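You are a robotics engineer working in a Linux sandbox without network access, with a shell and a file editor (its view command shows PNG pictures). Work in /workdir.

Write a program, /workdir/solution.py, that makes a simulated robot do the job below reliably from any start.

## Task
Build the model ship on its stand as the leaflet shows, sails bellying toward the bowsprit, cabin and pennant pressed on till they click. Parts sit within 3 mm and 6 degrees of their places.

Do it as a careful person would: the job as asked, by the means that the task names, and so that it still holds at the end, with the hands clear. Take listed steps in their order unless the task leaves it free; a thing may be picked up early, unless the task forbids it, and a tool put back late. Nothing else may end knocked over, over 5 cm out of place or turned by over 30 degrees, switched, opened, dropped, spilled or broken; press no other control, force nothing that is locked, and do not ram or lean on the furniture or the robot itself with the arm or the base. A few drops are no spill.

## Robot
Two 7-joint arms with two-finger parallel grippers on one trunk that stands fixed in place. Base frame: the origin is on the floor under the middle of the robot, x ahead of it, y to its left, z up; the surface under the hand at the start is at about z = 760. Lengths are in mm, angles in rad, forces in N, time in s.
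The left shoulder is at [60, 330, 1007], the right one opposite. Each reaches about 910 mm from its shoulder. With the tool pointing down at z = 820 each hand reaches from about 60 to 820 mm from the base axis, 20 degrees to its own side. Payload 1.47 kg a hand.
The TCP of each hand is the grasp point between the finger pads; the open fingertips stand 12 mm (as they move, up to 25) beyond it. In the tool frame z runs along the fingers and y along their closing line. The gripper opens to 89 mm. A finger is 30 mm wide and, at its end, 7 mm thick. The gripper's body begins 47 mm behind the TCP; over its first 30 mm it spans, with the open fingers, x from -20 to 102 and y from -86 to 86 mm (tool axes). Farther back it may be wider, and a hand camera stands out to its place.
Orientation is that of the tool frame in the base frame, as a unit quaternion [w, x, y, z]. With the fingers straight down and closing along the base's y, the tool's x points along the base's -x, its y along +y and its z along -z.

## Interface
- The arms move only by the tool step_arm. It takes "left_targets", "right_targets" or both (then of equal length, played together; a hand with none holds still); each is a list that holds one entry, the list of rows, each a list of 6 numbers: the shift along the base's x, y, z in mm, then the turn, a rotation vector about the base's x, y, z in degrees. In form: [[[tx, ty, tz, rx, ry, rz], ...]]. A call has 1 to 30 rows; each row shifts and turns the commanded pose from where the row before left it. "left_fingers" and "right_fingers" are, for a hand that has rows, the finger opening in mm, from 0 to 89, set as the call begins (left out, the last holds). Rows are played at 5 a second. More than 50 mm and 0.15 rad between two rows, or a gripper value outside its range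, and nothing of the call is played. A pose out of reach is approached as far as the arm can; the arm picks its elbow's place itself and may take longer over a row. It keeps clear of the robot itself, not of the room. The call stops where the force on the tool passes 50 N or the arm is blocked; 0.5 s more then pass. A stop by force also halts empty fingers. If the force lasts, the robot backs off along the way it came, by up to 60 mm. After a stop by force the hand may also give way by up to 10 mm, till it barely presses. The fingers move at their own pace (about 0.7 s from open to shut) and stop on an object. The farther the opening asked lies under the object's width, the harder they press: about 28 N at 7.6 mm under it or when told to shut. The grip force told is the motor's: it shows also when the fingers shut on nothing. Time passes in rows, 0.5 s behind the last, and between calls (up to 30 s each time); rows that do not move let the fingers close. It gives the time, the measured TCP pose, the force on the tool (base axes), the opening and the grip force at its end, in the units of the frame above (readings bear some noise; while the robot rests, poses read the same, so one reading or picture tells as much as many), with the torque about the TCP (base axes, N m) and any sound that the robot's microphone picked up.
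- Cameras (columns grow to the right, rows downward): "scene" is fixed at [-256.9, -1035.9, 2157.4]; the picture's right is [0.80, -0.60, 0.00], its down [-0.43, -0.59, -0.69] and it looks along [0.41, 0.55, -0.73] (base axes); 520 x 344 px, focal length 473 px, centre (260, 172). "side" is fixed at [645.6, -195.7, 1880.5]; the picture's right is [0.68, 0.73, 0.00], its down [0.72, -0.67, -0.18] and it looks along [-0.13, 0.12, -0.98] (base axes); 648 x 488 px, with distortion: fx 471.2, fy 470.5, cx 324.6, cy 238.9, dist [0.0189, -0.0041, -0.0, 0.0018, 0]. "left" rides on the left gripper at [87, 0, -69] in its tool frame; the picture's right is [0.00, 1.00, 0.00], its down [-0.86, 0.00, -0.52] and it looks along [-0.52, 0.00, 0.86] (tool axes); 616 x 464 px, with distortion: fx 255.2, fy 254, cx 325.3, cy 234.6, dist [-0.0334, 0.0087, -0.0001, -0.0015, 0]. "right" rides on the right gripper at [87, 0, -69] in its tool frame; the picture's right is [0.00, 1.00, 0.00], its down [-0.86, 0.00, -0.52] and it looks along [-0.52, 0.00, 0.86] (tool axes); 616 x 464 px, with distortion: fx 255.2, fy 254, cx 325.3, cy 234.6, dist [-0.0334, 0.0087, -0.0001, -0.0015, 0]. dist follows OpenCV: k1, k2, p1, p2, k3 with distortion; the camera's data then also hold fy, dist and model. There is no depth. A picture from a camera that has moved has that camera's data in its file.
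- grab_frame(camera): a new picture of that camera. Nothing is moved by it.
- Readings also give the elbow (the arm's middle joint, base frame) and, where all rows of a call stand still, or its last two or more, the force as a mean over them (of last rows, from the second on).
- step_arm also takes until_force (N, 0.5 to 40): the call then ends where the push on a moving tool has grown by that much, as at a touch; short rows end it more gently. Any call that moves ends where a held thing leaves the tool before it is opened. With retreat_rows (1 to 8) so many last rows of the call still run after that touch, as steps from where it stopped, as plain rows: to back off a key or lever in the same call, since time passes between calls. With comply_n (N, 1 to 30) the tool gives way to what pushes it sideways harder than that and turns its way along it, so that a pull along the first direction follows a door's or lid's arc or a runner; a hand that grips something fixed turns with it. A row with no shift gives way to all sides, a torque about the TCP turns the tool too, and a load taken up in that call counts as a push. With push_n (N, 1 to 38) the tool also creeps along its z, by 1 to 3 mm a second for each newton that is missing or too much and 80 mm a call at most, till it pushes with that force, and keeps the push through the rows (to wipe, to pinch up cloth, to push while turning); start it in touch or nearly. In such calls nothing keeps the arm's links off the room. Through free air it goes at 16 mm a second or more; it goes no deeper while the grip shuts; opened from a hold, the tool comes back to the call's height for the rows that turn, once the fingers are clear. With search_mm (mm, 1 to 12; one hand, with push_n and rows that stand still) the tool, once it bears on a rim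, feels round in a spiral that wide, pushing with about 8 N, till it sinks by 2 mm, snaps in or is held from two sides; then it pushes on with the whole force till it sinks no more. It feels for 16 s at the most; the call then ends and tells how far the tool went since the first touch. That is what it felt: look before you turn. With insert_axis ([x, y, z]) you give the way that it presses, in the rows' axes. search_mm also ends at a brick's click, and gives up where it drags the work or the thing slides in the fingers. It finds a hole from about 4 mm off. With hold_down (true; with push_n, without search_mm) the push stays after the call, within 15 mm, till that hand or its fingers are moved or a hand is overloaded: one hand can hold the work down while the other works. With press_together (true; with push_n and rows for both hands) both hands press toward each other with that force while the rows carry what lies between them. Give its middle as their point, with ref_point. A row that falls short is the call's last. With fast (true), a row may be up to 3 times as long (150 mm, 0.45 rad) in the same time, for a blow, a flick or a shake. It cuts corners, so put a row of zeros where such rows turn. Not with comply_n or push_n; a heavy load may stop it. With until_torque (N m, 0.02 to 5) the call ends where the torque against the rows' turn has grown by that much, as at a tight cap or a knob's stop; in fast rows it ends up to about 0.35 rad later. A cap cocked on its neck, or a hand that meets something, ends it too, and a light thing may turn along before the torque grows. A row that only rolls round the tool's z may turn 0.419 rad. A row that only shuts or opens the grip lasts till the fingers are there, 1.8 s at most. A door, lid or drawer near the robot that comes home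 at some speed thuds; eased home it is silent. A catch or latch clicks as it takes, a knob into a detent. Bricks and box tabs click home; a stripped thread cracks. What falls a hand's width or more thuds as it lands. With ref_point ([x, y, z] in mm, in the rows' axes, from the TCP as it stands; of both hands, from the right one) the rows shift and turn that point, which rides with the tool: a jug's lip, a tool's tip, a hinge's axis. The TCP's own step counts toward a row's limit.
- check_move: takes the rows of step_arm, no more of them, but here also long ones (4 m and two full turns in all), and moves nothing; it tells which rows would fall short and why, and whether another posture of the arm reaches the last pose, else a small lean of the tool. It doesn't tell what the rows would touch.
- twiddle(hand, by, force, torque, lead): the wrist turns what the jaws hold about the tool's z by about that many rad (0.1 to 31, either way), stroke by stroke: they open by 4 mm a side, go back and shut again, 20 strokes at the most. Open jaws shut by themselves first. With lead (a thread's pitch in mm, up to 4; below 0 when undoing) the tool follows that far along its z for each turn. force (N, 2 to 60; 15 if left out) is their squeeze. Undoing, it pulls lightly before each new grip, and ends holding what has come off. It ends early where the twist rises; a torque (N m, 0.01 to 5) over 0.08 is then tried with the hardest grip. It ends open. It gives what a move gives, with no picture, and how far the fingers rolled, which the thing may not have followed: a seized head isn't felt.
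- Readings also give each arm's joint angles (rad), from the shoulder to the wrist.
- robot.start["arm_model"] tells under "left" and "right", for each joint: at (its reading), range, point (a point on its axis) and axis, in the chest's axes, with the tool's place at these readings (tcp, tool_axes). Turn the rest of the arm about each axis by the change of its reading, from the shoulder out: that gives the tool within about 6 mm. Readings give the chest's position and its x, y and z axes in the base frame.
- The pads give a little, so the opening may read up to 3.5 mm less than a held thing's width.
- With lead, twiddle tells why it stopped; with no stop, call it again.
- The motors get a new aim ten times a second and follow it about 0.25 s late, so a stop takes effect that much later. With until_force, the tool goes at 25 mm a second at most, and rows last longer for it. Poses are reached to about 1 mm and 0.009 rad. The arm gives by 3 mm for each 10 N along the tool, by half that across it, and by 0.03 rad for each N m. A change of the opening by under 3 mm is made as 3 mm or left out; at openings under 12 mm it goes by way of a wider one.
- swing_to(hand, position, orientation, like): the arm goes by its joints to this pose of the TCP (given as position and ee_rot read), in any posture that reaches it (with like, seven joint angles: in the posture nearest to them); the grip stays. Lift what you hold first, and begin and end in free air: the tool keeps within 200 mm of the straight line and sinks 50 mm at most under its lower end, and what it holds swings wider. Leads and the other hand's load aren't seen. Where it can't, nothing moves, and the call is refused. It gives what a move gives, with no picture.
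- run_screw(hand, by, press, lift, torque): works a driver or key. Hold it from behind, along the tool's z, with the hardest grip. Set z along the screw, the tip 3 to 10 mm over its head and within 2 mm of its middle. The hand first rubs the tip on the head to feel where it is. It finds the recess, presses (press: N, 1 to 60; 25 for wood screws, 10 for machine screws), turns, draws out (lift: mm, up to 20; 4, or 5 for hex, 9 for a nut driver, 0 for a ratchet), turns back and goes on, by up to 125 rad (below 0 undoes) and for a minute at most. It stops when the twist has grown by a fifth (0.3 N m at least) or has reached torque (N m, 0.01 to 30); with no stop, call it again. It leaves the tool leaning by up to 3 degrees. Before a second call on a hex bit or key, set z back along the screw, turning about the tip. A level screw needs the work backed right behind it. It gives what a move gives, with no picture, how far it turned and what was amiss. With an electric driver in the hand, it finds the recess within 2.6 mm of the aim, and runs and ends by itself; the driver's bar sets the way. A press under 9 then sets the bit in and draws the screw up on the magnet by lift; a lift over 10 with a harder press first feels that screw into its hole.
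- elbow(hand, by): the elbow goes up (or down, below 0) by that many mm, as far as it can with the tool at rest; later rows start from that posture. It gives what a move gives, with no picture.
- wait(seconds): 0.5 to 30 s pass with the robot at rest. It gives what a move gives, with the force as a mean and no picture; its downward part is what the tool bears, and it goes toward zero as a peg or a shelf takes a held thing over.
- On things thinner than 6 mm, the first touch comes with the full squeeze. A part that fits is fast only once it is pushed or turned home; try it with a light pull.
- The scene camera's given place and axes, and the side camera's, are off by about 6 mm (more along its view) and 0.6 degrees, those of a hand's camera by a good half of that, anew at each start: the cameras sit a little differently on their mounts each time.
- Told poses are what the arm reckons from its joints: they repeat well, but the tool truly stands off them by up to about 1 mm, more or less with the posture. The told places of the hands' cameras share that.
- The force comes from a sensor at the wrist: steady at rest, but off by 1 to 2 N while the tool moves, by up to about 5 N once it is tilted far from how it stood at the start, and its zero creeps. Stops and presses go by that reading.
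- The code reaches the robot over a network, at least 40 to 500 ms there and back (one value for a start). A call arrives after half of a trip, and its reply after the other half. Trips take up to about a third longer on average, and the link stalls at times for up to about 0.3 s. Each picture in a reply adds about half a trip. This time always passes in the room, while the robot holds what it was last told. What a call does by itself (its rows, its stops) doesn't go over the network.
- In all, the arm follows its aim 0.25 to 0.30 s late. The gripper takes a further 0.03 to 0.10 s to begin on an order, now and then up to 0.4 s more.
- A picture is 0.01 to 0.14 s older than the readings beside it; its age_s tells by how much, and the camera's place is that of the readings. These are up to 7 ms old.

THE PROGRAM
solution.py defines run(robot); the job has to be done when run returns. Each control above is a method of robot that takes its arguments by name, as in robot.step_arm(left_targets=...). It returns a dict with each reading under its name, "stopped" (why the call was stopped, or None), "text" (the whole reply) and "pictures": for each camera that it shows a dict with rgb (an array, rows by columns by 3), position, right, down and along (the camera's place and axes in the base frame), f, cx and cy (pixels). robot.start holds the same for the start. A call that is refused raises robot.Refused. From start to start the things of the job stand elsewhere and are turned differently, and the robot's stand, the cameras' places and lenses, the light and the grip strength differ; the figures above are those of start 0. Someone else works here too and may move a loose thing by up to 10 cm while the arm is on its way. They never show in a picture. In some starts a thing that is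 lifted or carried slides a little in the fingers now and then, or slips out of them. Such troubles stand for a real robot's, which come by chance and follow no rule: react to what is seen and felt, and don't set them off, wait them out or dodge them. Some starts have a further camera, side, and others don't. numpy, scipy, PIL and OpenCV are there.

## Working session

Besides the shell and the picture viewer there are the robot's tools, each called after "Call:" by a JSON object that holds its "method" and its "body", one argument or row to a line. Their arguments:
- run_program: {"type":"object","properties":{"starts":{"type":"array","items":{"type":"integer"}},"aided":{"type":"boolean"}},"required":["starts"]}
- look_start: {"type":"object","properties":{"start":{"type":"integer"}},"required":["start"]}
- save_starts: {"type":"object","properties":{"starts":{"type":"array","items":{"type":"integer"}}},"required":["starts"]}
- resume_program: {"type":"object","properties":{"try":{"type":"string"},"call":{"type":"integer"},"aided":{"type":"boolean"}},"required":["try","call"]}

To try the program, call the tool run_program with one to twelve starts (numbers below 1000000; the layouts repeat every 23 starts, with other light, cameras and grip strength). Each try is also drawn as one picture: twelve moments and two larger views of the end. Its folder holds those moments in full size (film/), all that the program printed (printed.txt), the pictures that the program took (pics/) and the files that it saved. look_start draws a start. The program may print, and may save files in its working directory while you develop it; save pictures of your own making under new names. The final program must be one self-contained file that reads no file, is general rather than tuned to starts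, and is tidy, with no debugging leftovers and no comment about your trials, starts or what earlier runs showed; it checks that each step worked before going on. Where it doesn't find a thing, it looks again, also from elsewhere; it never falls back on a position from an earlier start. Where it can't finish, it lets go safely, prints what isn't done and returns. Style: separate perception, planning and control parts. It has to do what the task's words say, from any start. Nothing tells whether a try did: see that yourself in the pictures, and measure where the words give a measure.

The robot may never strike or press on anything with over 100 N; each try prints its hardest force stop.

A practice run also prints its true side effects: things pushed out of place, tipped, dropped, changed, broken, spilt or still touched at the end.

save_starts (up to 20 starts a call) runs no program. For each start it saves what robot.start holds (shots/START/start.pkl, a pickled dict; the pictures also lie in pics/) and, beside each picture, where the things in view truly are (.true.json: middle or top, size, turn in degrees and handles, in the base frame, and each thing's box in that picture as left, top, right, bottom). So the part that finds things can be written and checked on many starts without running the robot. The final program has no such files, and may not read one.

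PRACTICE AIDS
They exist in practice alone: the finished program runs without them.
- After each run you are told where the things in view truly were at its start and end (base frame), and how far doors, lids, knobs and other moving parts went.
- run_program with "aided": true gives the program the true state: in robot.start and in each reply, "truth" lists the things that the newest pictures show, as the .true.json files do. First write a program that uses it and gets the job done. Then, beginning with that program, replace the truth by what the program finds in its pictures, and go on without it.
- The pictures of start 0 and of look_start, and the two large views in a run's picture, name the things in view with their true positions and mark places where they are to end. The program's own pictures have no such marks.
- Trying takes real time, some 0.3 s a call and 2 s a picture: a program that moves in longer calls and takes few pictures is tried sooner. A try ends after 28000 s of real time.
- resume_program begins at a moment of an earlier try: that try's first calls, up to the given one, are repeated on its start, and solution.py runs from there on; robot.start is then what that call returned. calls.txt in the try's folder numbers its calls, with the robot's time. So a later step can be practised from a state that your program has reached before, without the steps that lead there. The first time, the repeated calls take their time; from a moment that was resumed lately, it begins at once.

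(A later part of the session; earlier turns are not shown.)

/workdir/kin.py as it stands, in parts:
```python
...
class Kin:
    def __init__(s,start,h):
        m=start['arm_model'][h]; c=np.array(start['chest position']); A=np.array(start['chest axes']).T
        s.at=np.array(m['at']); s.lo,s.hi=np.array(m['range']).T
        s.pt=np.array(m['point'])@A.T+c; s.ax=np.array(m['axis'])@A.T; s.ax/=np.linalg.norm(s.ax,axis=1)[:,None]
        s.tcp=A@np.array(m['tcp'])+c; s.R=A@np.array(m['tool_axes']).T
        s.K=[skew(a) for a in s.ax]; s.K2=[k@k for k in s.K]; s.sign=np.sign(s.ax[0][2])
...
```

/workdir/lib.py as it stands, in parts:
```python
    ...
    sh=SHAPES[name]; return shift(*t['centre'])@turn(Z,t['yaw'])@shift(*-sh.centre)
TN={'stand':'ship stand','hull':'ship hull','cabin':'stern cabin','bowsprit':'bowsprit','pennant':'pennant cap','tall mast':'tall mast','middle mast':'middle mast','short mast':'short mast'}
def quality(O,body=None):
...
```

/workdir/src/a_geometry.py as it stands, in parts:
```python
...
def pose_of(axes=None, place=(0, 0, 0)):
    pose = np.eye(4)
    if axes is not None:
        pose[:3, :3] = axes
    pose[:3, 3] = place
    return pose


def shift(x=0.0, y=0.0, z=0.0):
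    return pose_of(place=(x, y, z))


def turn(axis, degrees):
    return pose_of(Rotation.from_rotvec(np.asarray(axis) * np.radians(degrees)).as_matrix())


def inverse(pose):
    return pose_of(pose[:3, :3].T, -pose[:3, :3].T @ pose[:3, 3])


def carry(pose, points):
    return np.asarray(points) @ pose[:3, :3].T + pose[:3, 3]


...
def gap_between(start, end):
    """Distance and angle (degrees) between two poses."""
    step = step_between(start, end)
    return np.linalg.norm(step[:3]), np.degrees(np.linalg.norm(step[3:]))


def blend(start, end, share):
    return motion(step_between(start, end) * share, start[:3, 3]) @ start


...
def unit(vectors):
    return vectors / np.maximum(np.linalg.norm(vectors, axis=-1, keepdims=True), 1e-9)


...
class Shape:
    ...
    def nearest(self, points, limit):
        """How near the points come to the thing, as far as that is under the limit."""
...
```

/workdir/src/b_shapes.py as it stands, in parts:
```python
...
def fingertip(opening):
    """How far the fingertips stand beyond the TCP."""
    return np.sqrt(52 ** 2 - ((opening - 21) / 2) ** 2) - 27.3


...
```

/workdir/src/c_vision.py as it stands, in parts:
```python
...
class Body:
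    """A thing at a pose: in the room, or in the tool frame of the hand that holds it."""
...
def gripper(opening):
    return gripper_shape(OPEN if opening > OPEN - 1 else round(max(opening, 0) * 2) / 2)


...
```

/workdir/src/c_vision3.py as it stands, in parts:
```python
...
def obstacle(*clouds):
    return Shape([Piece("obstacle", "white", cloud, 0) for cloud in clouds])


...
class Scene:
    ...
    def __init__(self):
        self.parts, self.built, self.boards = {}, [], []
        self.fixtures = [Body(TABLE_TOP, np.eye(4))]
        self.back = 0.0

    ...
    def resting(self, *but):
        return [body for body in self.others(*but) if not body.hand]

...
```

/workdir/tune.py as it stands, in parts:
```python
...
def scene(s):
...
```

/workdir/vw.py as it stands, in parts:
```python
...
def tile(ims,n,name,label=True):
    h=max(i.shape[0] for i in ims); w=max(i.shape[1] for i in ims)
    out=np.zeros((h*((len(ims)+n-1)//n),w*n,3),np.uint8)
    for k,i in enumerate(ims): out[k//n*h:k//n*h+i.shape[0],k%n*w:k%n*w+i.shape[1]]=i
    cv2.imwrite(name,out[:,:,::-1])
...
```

View /workdir/v/a.png

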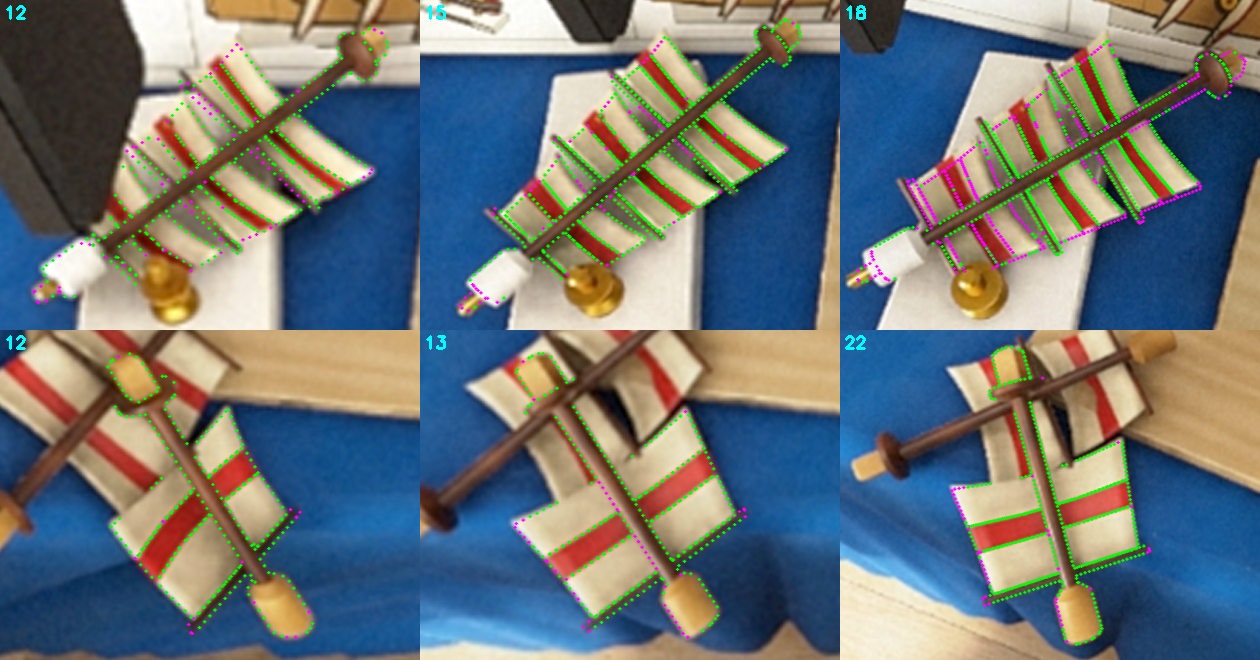

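```bash
cd /workdir; cat > src/d_planning.py <<'E'


# ======================================================================================
# Planning
# ======================================================================================

DOWN = turn(Y, 180)
SIDES = {"left": 1, "right": -1}
OTHER = {"left": "right", "right": "left"}
LEVERS = np.array([700, 700, 500, 500, 300, 400, 120])
BACK_OFF = 65.0
LIFT = 45.0
HOVER = 22.0


class Setback(Exception):
    """Something did not go as planned."""


class Arm:
    """An arm's kinematics, for many postures at once."""

    def __init__(self, start, hand):
        model = start["arm_model"][hand]
        chest = pose_of(np.transpose(start["chest axes"]), start["chest position"])
        self.zero = np.array(model["at"])
        self.low, self.high = np.transpose(model["range"]) + [[0.12], [-0.12]]
        self.low[3], self.high[3] = 0.55, 2.6
        self.points = carry(chest, model["point"])
        self.axes = unit(np.array(model["axis"]) @ chest[:3, :3].T)
        self.tool = chest @ pose_of(np.transpose(model["tool_axes"]), model["tcp"])

    def forward(self, joints):
        """The tool's poses, and the points and directions of the joints' axes."""
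        angles = np.atleast_2d(joints) - self.zero
        link = np.tile(np.eye(4), (len(angles), 1, 1))
        points, axes = np.empty((2, len(angles), 7, 3))
        for index, (point, axis) in enumerate(zip(self.points, self.axes)):
            points[:, index], axes[:, index] = link[:, :3, :3] @ point + link[:, :3, 3], link[:, :3, :3] @ axis
            cross, angle = np.cross(np.eye(3), axis), angles[:, index, None, None]
            link[:, :3, :3] = link[:, :3, :3] @ (np.eye(3) + np.sin(angle) * cross + (1 - np.cos(angle)) * cross @ cross)
            link[:, :3, 3] = points[:, index] - link[:, :3, :3] @ point
        return link @ self.tool, points, axes

    def strain(self, joints):
        """How awkward postures are, and how that changes with each joint."""
        weights = np.array([0.15, 0.05, 0.5, 0, 0.05, 0, 0])
        over = np.maximum(joints - self.high + 0.45, 0) + np.minimum(joints - self.low - 0.45, 0)
        return (weights * joints ** 2 + 8 * over ** 2).sum(-1), weights * joints + 8 * over

    def solve(self, tools, joints, rounds=26, ease=0.2):
        """Postures near the given ones that put the tool at these poses, and whether they do."""
        tools, joints = np.reshape(tools, (-1, 4, 4)), np.array(joints, float, ndmin=2)
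        for left in range(rounds, -1, -1):
            reached, points, axes = self.forward(joints)
            spin = Rotation.from_matrix(tools[:, :3, :3] @ reached[:, :3, :3].transpose(0, 2, 1)).as_rotvec()
            error = np.c_[(tools - reached)[:, :3, 3] / 300, spin]
            if not left:
                return joints, np.abs(error).max(1) < 0.003
            effect = np.concatenate([np.cross(axes, reached[:, None, :3, 3] - points) / 300, axes], 2)
            relief = -self.strain(joints)[1] * (ease if left > 6 else 0)
            system = effect.transpose(0, 2, 1) @ effect + np.eye(6) * (0.003 if left > 6 else 1e-4)
            missing = error - np.einsum("nj,njk->nk", relief, effect)
            step = relief + (effect @ np.linalg.solve(system, missing[..., None]))[..., 0]
            joints = joints + step * np.minimum(1, 0.5 / (np.abs(step).max(1, keepdims=True) + 1e-9))
            if ease and left > 12:
                joints[:, 6] = (joints[:, 6] + np.pi) % (2 * np.pi) - np.pi
                joints[:, :6] = joints[:, :6].clip(self.low[:6], self.high[:6])
            else:
                joints = joints.clip(self.low, self.high)

    def postures(self, tools):
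        """For each pose of the tool the easiest posture and its strain, which is endless out of reach."""
        tools = np.reshape(tools, (-1, 4, 4))
        wrists = carry(shift(*-self.points[0]), tools[:, :3, 3] - 200 * tools[:, :3, 2])
        seeds = np.tile([0, 0.3, 0, 1.5, 0, 1.2, 0], (3, len(tools), 1))
        seeds[..., 0] = np.arctan2(wrists[:, 1], wrists[:, 0]) * np.sign(self.axes[0, 2])
        seeds[..., 4] = np.array([0, -1.2, 1.2])[:, None]
        seeds, tools = seeds.reshape(-1, 7), np.tile(tools, (3, 1, 1))
        tool_axes = self.forward(seeds)[0][:, :3, :2]
        roll = np.einsum("nij,ni->jn", tool_axes, tools[:, :3, 0])
        seeds[:, 6] = np.arctan2(roll[1], roll[0]) * np.sign(self.axes[6] @ self.tool[:3, 2])
        joints, reached = self.solve(tools, seeds)
        strains = np.where(reached, self.strain(joints)[0], np.inf).reshape(3, -1)
        return joints.reshape(3, -1, 7)[strains.argmin(0), np.arange(strains.shape[1])], strains.min(0)

    def follows(self, joints, tool):
        """Whether the arm gets from a posture to a nearby pose of the tool without a large change."""
        end, reached = self.solve(tool, joints, rounds=8, ease=0)
        return reached[0] and np.abs(end - joints).max() < 1.0

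    def bones(self, joints):
        """The ends of the rods that stand for the arm's links."""
        return self.forward(joints)[1][0, [1, 2, 3, 4, 6]]


def gap(one, other, limit):
    """How far apart two bodies in the room are, as far as that is under the limit."""
    relative = inverse(one.pose) @ other.pose
    if np.linalg.norm(carry(relative, other.shape.centre) - one.shape.centre) > one.shape.radius + other.shape.radius + limit:
        return limit
    limit = one.shape.nearest(carry(relative, other.shape.wire), limit)
    return limit if limit <= 0 else other.shape.nearest(carry(inverse(relative), one.shape.wire), limit)


def clearance(bodies, obstacles, limit):
    for body, other in itertools.product(bodies, obstacles):
        limit = gap(body, other, limit)
        if limit <= 0:
            break
    return limit


def backed(tool, distance):
    return tool @ shift(z=-distance)


def raised(pose, height):
    return shift(z=height) @ pose


@dataclass(eq=False)
class Grasp:
    """The tool's pose in a part's frame. A firm grasp suits putting the part on."""
    pose: np.ndarray
    width: float
    opening: float
    cost: float
    firm: bool

    def approach(self, part_pose, distances=(0, 20, 45)):
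        """The open gripper on its way to the part."""
        return [Body(gripper(self.opening), backed(part_pose @ self.pose, distance)) for distance in distances]


def pinches(point, closing, way, width, depth, pitches, cost=0.0, firm=False, spare=14.0):
    """Grasps that close along a line through a point, coming from a way turned about that line.

    The fingertips pass the point by depth. Pitched grasps are also tried with the pads' leading corner.
    """
    for pitch, side in itertools.product(pitches, (1, -1)):
        along = carry(turn(closing, pitch), way)
        axes = np.c_[np.cross(side * closing, along), side * closing, along]
        place = point + along * (depth - fingertip(width))
        corner = axes[:, 0] * np.sign(axes[:, 0] @ way)
        for offset in (0, 8) if pitch % 180 else (0,):
            yield Grasp(pose_of(axes, place - offset * corner), width, min(width + spare, OPEN),
                        cost + 0.06 * offset + 0.8 * min(abs(pitch) / 45, 1.5) ** 2, firm and abs(pitch) <= 45)


FEW_PITCHES = (0, -15, 15, -30, 30)
SOME_PITCHES = FEW_PITCHES + (-45, 45)
ALL_PITCHES = SOME_PITCHES + (-60, 60, -90, 90, -120, 120, -150, 150, 180)


def spun(step):
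    return [carry(turn(Z, angle), X) for angle in range(0, 180, step)]


def all_grasps(name):
    if name == "stand":
        yield from pinches((0, 0, 10), Y, -Z, 84, 6, FEW_PITCHES, firm=True)
    elif name == "hull":
        for x in (-10, -70, 50):
            aside = abs(x + 10) / 30
            yield from pinches((x, 0, 37), Y, -Z, 52, 10, ALL_PITCHES, aside, x == -10, spare=20)
            yield from pinches((x + 30, 0, 22), Z, Y, 44.5, 8, ALL_PITCHES, 2 + aside, spare=24)
    elif name == "cabin":
        for closing, width in ((Y, 44.7), (X, 47.1)):
            yield from pinches((0, 0, 21), closing, -Z, width, 10, ALL_PITCHES, firm=True, spare=18)
            yield from pinches((0, 0, 4), closing, Z, width - 3, 4, SOME_PITCHES, 2, spare=18)
        for way in (X, Y, -X, -Y):
            yield from pinches(13 * (Z - way), Z, way, 25.9, 4, SOME_PITCHES, 2)
    elif name == "bowsprit":
        yield from pinches((1, 0, 10), Y, -Z, 17.7, 6.5, ALL_PITCHES, firm=True)
        yield from pinches((-4, 0, 8), Z, Y, 16.5, 4, ALL_PITCHES, 2)
        for closing in (Y, unit(np.array([-0.38, 0, 0.92]))):
            yield from pinches((42, 0, 22.3), closing, unit(np.array([-0.92, 0, -0.38])), 4.4, 4, ALL_PITCHES, 3)
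    elif name == "pennant":
        for closing in spun(30):
            yield from pinches((0, 0, 7.5), closing, -Z, 14.8, 5.5, ALL_PITCHES, firm=True, spare=12)
            yield from pinches((0, 0, 3), closing, Z, 14.8, 4, SOME_PITCHES, 1, spare=12)
        yield from pinches((0, 0, 30), Y, -Z, 3.2, 7, ALL_PITCHES, 1.5, spare=12)
        yield from pinches((0, 0, 21), X, -Z, 3.2, 3, (-90, 90, -120, 120), 2.5, spare=10)
    else:
        front = carry(turn(Z, BRACE), X)
        for closing in spun(30):
            yield from pinches((0, 0, MAST_HEIGHTS[name] - 9), closing, -Z, 16, 7.5, ALL_PITCHES[:11], firm=True, spare=12)
        for (yard, _, foot), roll in itertools.product(SAILS[name][:2], (0, -25, 25, -50, 50, -90, 90)):
            way = carry(turn(Z, roll), front)
            yield from pinches((0, 0, yard - 21), np.cross(Z, way), way, 7.2, 5, SOME_PITCHES, abs(roll) / 40)
        for way in [sign * way for way in spun(45) for sign in (1, -1)]:
            yield from pinches((0, 0, -11), np.cross(Z, way), way, 10.1, 5, (0, -30, 30), 3) if way.max() + way.min() in (1, -1) else ()
            yield from pinches((0, 0, 1.4), np.cross(Z, way), way, 24.1, 6, (0, -30, 30), 2.5)


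@lru_cache(maxsize=None)
def grasps_of(name):
    """The grasps in which the gripper meets the part with its pads alone."""
    part = Body(SHAPES[name], np.eye(4))
    return [grasp for grasp in all_grasps(name) if clearance(grasp.approach(part.pose, (0, 25)), [part], 2) > 0.8]


@dataclass
class Option:
    """A way for a hand to have a part that is at a given pose."""
    hand: str
    grasp: Grasp
    joints: np.ndarray
    cost: float


@dataclass
class Meeting:
    """A handover: the giver's tool pose and posture, and how the other hand takes the part."""
    tool: np.ndarray
    joints: np.ndarray
    taking: Option


class Planner:
    """Chooses grasps, places and paths from what the scene holds and where the arms are."""

    def __init__(self, start, scene, rig):
        self.arms = {hand: Arm(start, hand) for hand in HANDS}
        self.scene, self.rig = scene, rig
        self.failed = []

    # ---- clearances

    def obstacles(self, *but):
        return self.scene.fixtures + self.scene.resting(*but)

    def hand_bodies(self, hand, tool):
        """A hand as it is now, with its load, at a pose of the tool."""
        load = self.scene.parts.get(self.scene.load(hand))
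        return [Body(gripper(self.rig.opening(hand)), tool)] + ([Body(load.shape, tool @ load.pose)] if load else [])

    def links(self, hand, joints):
        bones = self.arms[hand].bones(joints)
        return Body(obstacle(*[rod(start, end, 55) for start, end in zip(bones, bones[1:])]), np.eye(4))

    def surroundings(self, hand):
        """All that a hand must keep clear of: the room, and the other arm with its load."""
        other = OTHER[hand]
        return self.obstacles() + self.hand_bodies(other, self.rig.tool(other)) + [self.links(other, self.rig.joints(other))]

    def arm_clearance(self, hand, joints, obstacles, limit):
        bones = self.arms[hand].bones(joints)
        spots = np.linspace(bones[:-1], bones[1:], 7).reshape(-1, 3)
        return min(body.shape.nearest(carry(inverse(body.pose), spots), limit + 55) for body in obstacles) - 55

    def room_at(self, hand, joints, obstacles, limit):
        """How much room a hand, its load and its arm have in a posture."""
        bodies = self.hand_bodies(hand, self.arms[hand].forward(joints)[0][0])
        return clearance(bodies, obstacles, self.arm_clearance(hand, joints, obstacles, limit))

    def can_slide(self, hand, tool, margin):
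        """Whether a hand can go straight to a nearby pose, with a margin or no less room than it has."""
        start, obstacles = self.rig.tool(hand), self.surroundings(hand)
        rooms = [clearance(self.hand_bodies(hand, blend(start, tool, share)), obstacles, margin)
                 for share in np.linspace(0, 1, 6)]
        return min(rooms) >= min(margin, rooms[0] - 0.5) and self.arms[hand].follows(self.rig.joints(hand), tool)

    # ---- paths

    def path(self, hand, goal):
        """Postures to pass on the way to a posture, such that the joints can go straight between them."""
        arm, start, obstacles = self.arms[hand], self.rig.joints(hand), self.surroundings(hand)
        ends = [(end, self.room_at(hand, end, obstacles, 20)) for end in (start, goal)]
        if ends[1][1] <= 0:
            raise Setback("there is no room for the hand where it should go")

        def free(one, other):
            length, along = np.abs(other - one) @ LEVERS + 1, 0.0
            while along < length:
                joints = one + (other - one) * along / length
                needed = min([20] + [room - 2 + 0.06 * np.abs(joints - end) @ LEVERS for end, room in ends])
                room = self.room_at(hand, joints, obstacles, 70)
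                if room < needed:
                    return False
                along += max(room, 12)
            return True

        if free(start, goal):
            return [goal]
        random = np.random.default_rng(len(self.failed))
        for spread in (1, 2, 3):
            seeds = start + (goal - start) * random.choice([0, 0, 0.25, 0.5, 0.75, 1, 1], (60 * spread, 1))
            tools = arm.forward(seeds)[0]
            tools[:, :3, 3] += (random.uniform((-50, -40, 0), (30, 40, 90), (len(seeds), 3)) * spread
                                - tools[:, :3, 2] * random.uniform(0, 60, (len(seeds), 1)))
            vias, reached = arm.solve(tools, seeds, rounds=12, ease=0)
            nodes = [start, goal] + [via for via in vias[reached] if self.room_at(hand, via, obstacles, 25) >= 25]
            route = self.route(np.array(nodes), free)
            if route:
                return route
        raise Setback("there is no free path")

    @staticmethod
    def route(nodes, free):
        """The shortest chain of free edges from the first node to the second."""
        lengths = np.linalg.norm((nodes[:, None] - nodes) * LEVERS, axis=2) + 60
        checked = set()
        for _ in range(150):
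            distance, before = shortest_path(lengths, indices=0, return_predecessors=True)
            if np.isinf(distance[1]):
                break
            chain = [1]
            while chain[0]:
                chain.insert(0, before[chain[0]])
            for edge in zip(chain, chain[1:]):
                if edge not in checked and not free(*nodes[list(edge)]):
                    lengths[edge] = lengths[edge[::-1]] = np.inf
                    break
                checked.add(edge)
            else:
                return list(nodes[chain[1:]])
        return None

    def posture(self, hand, tool):
        joints, strain = self.arms[hand].postures(tool)
        if np.isinf(strain[0]):
            raise Setback("that is out of reach")
        return joints[0]

    def parking(self, hand):
        """A posture out of the other arm's way."""
        tools = [shift(x, SIDES[hand] * y, z) @ turn(Z, yaw) @ DOWN for yaw in (0, 180, 90, -90)
                 for x, y, z in ((400, 480, 1060), (400, 560, 1120))]
        joints, strains = self.arms[hand].postures(tools)
        costs = strains + 0.3 * np.abs(joints - self.rig.joints(hand)).sum(1)
        return joints[min(range(len(tools)), key=lambda i: (self.room_at(hand, joints[i], self.obstacles(), 30) < 30, costs[i]))]

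    def vantage(self, hand, point, distance, taken=(), slopes=(45, 60, 75)):
        """A posture from which a free hand's camera sees a point, from another side than the taken views."""
        seat, obstacles = self.rig.seat(hand), self.surroundings(hand)
        tilt = np.degrees(np.arcsin(seat[2, 2]))
        tools = np.array([shift(*point) @ turn(Z, yaw) @ turn(Y, slope - tilt - 8) @ DOWN @ pose_of(place=-carry(seat, way))
                          for yaw in range(-180, 180, 30) for slope in slopes
                          for way in [carry(turn(X, 8), distance * Z)]])
        joints, costs = self.arms[hand].postures(tools)
        eyes = tools[:, :3] @ seat[:, 3]
        costs += 0.1 * np.abs(joints - self.rig.joints(hand)).sum(1)
        for view in taken:
            costs += 8 * np.maximum(unit(eyes - point) @ unit(view.eye()[:3, 3] - point) - 0.7, 0) / 0.3
        for index in np.argsort(costs)[:np.isfinite(costs).sum()]:
            if self.room_at(hand, joints[index], obstacles, 25) >= 25:
                return joints[index]
        return None

    # ---- grasps

    def options(self, name, pose, grasps, height, hands=HANDS):
        """The ways to have a part at a pose, and to take it from there or set it there from a height."""
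        obstacles = self.obstacles(name, *self.scene.riders(name))
        grasps = [grasp for grasp in grasps if (pose @ grasp.pose)[2, 2] < -0.3]
        grasps = [grasp for grasp in grasps if clearance(grasp.approach(pose, (0,)), obstacles[:1], 2) > 1]
        if not grasps:
            return []
        tools = np.array([pose @ grasp.pose for grasp in grasps])
        rooms, found = {}, []
        for hand in hands:
            arm = self.arms[hand]
            joints, strains = arm.postures(tools)
            for other_tools in (backed(tools, BACK_OFF), raised(tools, height)):
                others, reached = arm.solve(other_tools, joints, rounds=8, ease=0)
                strains = np.where(reached, np.maximum(strains, arm.strain(others)[0]), np.inf)
            for index in np.flatnonzero(strains < 4):
                grasp, tool = grasps[index], tools[index]
                if index not in rooms:
                    bodies = grasp.approach(pose) + [Body(gripper(grasp.width), raised(tool, up)) for up in (15, height)]
                    rooms[index] = clearance(bodies, obstacles, 10)
                if rooms[index] > 1 and self.arm_clearance(hand, joints[index], obstacles, 15) >= 15:
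                    tried = sum(gap_between(tool, other)[0] < 15 and gap_between(tool, other)[1] < 25 for other in self.failed)
                    cost = grasp.cost + strains[index] + 2 * (1 + tool[2, 2]) + 0.15 * (10 - rooms[index]) + 4 * tried
                    found.append(Option(hand, grasp, joints[index], cost))
        return sorted(found, key=lambda option: option.cost)

    def mountings(self, name, goal, grasps=None, hands=HANDS):
        grasps = [grasp for grasp in grasps_of(name) if grasp.firm] if grasps is None else grasps
        return self.options(name, goal, grasps, DEPTHS[name] + HOVER, hands)

    def pickings(self, name):
        return self.options(name, self.scene.parts[name].pose, grasps_of(name), LIFT)

    def direct(self, name, goals, pickings):
        """The best picking with which the same hand can bring the part to one of the goals, and that goal."""
        pairs = [(picking.cost + mounting.cost, picking, goal) for goal in goals for mounting in self.mountings(name, goal)
                 for picking in pickings if picking.grasp is mounting.grasp and picking.hand == mounting.hand]
        return min(pairs, key=lambda pair: pair[0], default=(np.inf, None, None))

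    def handover(self, name, goal, holdings):
        """The best of the holdings from which the other hand can take the part to its goal, and their meeting."""
        mountings = self.mountings(name, goal)
        pairs = sorted(((holding, mounting) for holding in holdings for mounting in mountings if holding.hand != mounting.hand),
                       key=lambda pair: pair[0].cost + pair[1].cost)
        tries = 0
        for holding, mounting in pairs[:3000]:
            if holding.grasp.pose[:3, 2] @ mounting.grasp.pose[:3, 2] > 0.6:
                continue
            giver, taker = holding.grasp.approach(np.eye(4)), mounting.grasp.approach(np.eye(4))
            if clearance(giver[:1], taker, 4) < 4 or clearance(giver[1:], taker[:1], 4) < 4:
                continue
            meeting, tries = self.meeting(name, holding, mounting), tries + 1
            if meeting or tries > 8:
                return holding.cost + mounting.cost + 3, holding, meeting
        return np.inf, None, None

    def meeting(self, name, giving, taking):
        """Where two hands can both have a part, low over the table."""
        ways = [option.grasp.pose[:3, 2] for option in (giving, taking)]
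        toward = unit(ways[0] - ways[1]) * -SIDES[giving.hand]
        up = unit(-ways[0] - ways[1] + 0.01 * giving.grasp.pose[:3, 0])
        up = unit(up - (up @ toward) * toward)
        level = pose_of(np.array([np.cross(toward, up), toward, up])) @ shift(*-SHAPES[name].centre)
        random, front = np.random.default_rng(0), self.scene.front()
        middle = np.mean([board.pose[1, 3] for board in self.scene.boards])
        poses = np.array([shift(*random.uniform((front + 70, middle - 330, 850), (self.scene.back - 60, middle + 330, 990)))
                          @ turn(Z, random.normal() * 25) @ turn(Y, random.uniform(-50, 10)) @ turn(X, random.normal() * 15) @ level
                          for _ in range(400)])
        (giver_joints, giver_strains), (taker_joints, taker_strains) = (
            self.arms[option.hand].postures(poses @ option.grasp.pose) for option in (giving, taking))
        middles = poses[:, :3] @ np.r_[SHAPES[name].centre, 1]
        over_ship = np.linalg.norm((middles - self.scene.parts["stand"].pose[:3, 3])[:, :2] / (150, 260), axis=1) < 1
        costs = giver_strains + taker_strains + (middles[:, 2] - TABLE) / 80 + 3 * over_ship
        obstacles = self.obstacles(name)
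        for index in np.argsort(costs)[:min(80, np.isfinite(costs).sum())]:
            pose = poses[index]
            hands = [option.grasp.approach(pose, (0, 1.3 * BACK_OFF)) for option in (giving, taking)]
            if (clearance(hands[0] + hands[1] + [Body(SHAPES[name], pose)], obstacles, 30) >= 30
                    and self.arm_clearance(giving.hand, giver_joints[index], obstacles + hands[1], 30) >= 30
                    and self.arm_clearance(taking.hand, taker_joints[index],
                                           obstacles + hands[0] + [self.links(giving.hand, giver_joints[index])], 30) >= 30
                    and self.arms[giving.hand].follows(giver_joints[index], hands[0][1].pose)
                    and self.arms[taking.hand].follows(taker_joints[index], hands[1][1].pose)):
                return Meeting(pose @ giving.grasp.pose, giver_joints[index], replace(taking, joints=taker_joints[index]))
        return None

    # ---- places

    def berths(self):
        """Poses for the stand between the boards, the best first: both arms reach the ship, and parts lie clear of it."""
        ys = [board.pose[1, 3] for board in self.scene.boards]
        poses = np.array([shift(x, y, TABLE) @ turn(Z, -90) for x in self.scene.front() + np.arange(40, 180, 20)
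                          for y in np.mean(ys) + np.arange(-60, 61, 10)])
        poses = poses[[clearance([Body(SHAPES["stand"], pose)], self.scene.fixtures[1:], 8) >= 8 for pose in poses]]
        tops = [raised(poses, 310) @ turn(Z, yaw) @ turn(X, pitch) @ DOWN for yaw, pitch in ((0, 15), (180, -15))]
        strains = [np.minimum(*(self.arms[hand].postures(top)[1] for top in tops)).clip(0, 4) for hand in HANDS]
        room = np.array([clearance([Body(SHIP_ROOM, pose)], self.scene.resting("stand"), 50) for pose in poses])
        costs = strains[0] + 0.5 * strains[1] + 0.04 * (50 - room) + 20 * (room < 5)
        return list(poses[np.argsort(costs)])

    def spots(self, name, attitude, count=12):
        """Poses at which a part can be laid aside in this attitude, turned about the vertical."""
        shape, random, found = SHAPES[name], np.random.default_rng(len(self.failed)), []
        obstacles = self.scene.fixtures[1:] + self.scene.resting(name) + [Body(SHIP_ROOM, self.scene.berth)]
        low, high = (self.scene.front() + 30, self.scene.boards[1].pose[1, 3] - 150), (self.scene.back - 40, self.scene.boards[0].pose[1, 3] + 150)
        for _ in range(3000):
            pose = turn(Z, random.uniform(-180, 180)) @ pose_of(attitude[:3, :3]) @ shift(*-shape.centre)
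            pose = shift(*random.uniform(low, high)) @ pose
            points = carry(pose, shape.corners)
            feet = points[points[:, 2] < points[:, 2].min() + 8]
            for board in self.scene.boards:
                if (np.abs(carry(inverse(board.pose), feet)[:, :2]) < board.shape.half_size[:2] - 8).all():
                    body = Body(shape, raised(pose, BOARD - points[:, 2].min()))
                    room = clearance([body], [other for other in obstacles if other is not board], 30)
                    found += [(-room, len(found), body.pose)] if room > 3 else []
            if len(found) > 8 * count:
                break
        return [pose for _, _, pose in sorted(found)[:count]]


SHIP_ROOM = obstacle(box(100, 42, (0, 20)), box((-125, 150), 45, (30, 300)))
E
cat >> src/c_vision3.py <<'E'

    def riders(self, name):
        """The built parts that sit on a part, also by way of others."""
        direct = [other for other in self.built if BASES.get(other) == name]
        return direct + [rider for other in direct for rider in self.riders(other)]
E
sed -i 's/        self.back = 0.0/        self.back, self.berth = 0.0, None/' src/c_vision3.py
cat > t10.py <<'E'
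from lib import *
import pickle
st=pickle.load(open('shots/0/start.pkl','rb'))
for h in HANDS:
    a=Arm(st,h); print(a.points.round(0).tolist(), a.forward(st[h+'_joint angles'])[0][0][:3,3], st[h+'_position'])
    rng=np.random.default_rng(0)
    T=np.array([shift(*rng.uniform((400,-100,780),(700,400,1050))*np.array([1,SIDES[h],1]))@turn(Z,rng.uniform(-180,180))@turn(X,rng.uniform(0,50))@turn(Z,rng.uniform(-180,180))@DOWN for _ in range(500)])
    t=time.time(); q,s=a.postures(T); print(time.time()-t,np.isfinite(s).mean(),(s<4).mean(),(s<1).mean())
    best=np.full(500,np.inf)
    for k in range(12):
        q2,ok=a.solve(T,rng.uniform(a.low,a.high,(500,7))*0.6,rounds=50); best=np.minimum(best,np.where(ok,a.strain(q2)[0],np.inf))
    print('random seeds',np.isfinite(best).mean(),(best<4).mean(),(best<1).mean())
for n in ORDER:
    t=time.time(); print(n,len(list(all_grasps(n))),len(grasps_of(n)),sum(g.firm for g in grasps_of(n)),len(SHAPES[n].wire),'%.1f'%(time.time()-t))
E
export OMP_NUM_THREADS=1 OPENBLAS_NUM_THREADS=1; python3 t10.py
```

```text
[[60.0, 330.0, 1007.0], [60.0, 330.0, 1007.0], [9.0, 373.0, 1292.0], [55.0, 350.0, 1304.0], [368.0, 192.0, 1281.0], [368.0, 192.0, 1281.0], [435.0, 157.0, 1184.0]] [ 434.72  157.39 1034.19] [434.6, 157.2, 1034.0]
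0.22658419609069824 0.848 0.848 0.786
random seeds 0.892 0.892 0.83
[[60.0, -330.0, 1007.0], [60.0, -330.0, 1007.0], [31.0, -488.0, 1252.0], [74.0, -465.0, 1272.0], [356.0, -259.0, 1304.0], [356.0, -259.0, 1304.0], [413.0, -209.0, 1207.0]] [ 413.94 -208.9  1057.47] [413.6, -208.4, 1057.4]
0.22292637825012207 0.822 0.822 0.746
random seeds 0.862 0.862 0.808
stand 18 12 12 1085 0.0
hull 360 205 22 1987 0.2
cabin 276 276 52 804 0.2
bowsprit 240 142 26 457 0.1
tall mast 736 377 152 2391 0.6
short mast 554 336 152 1795 0.4
middle mast 736 378 152 2552 0.6
pennant 592 442 72 380 0.2
```

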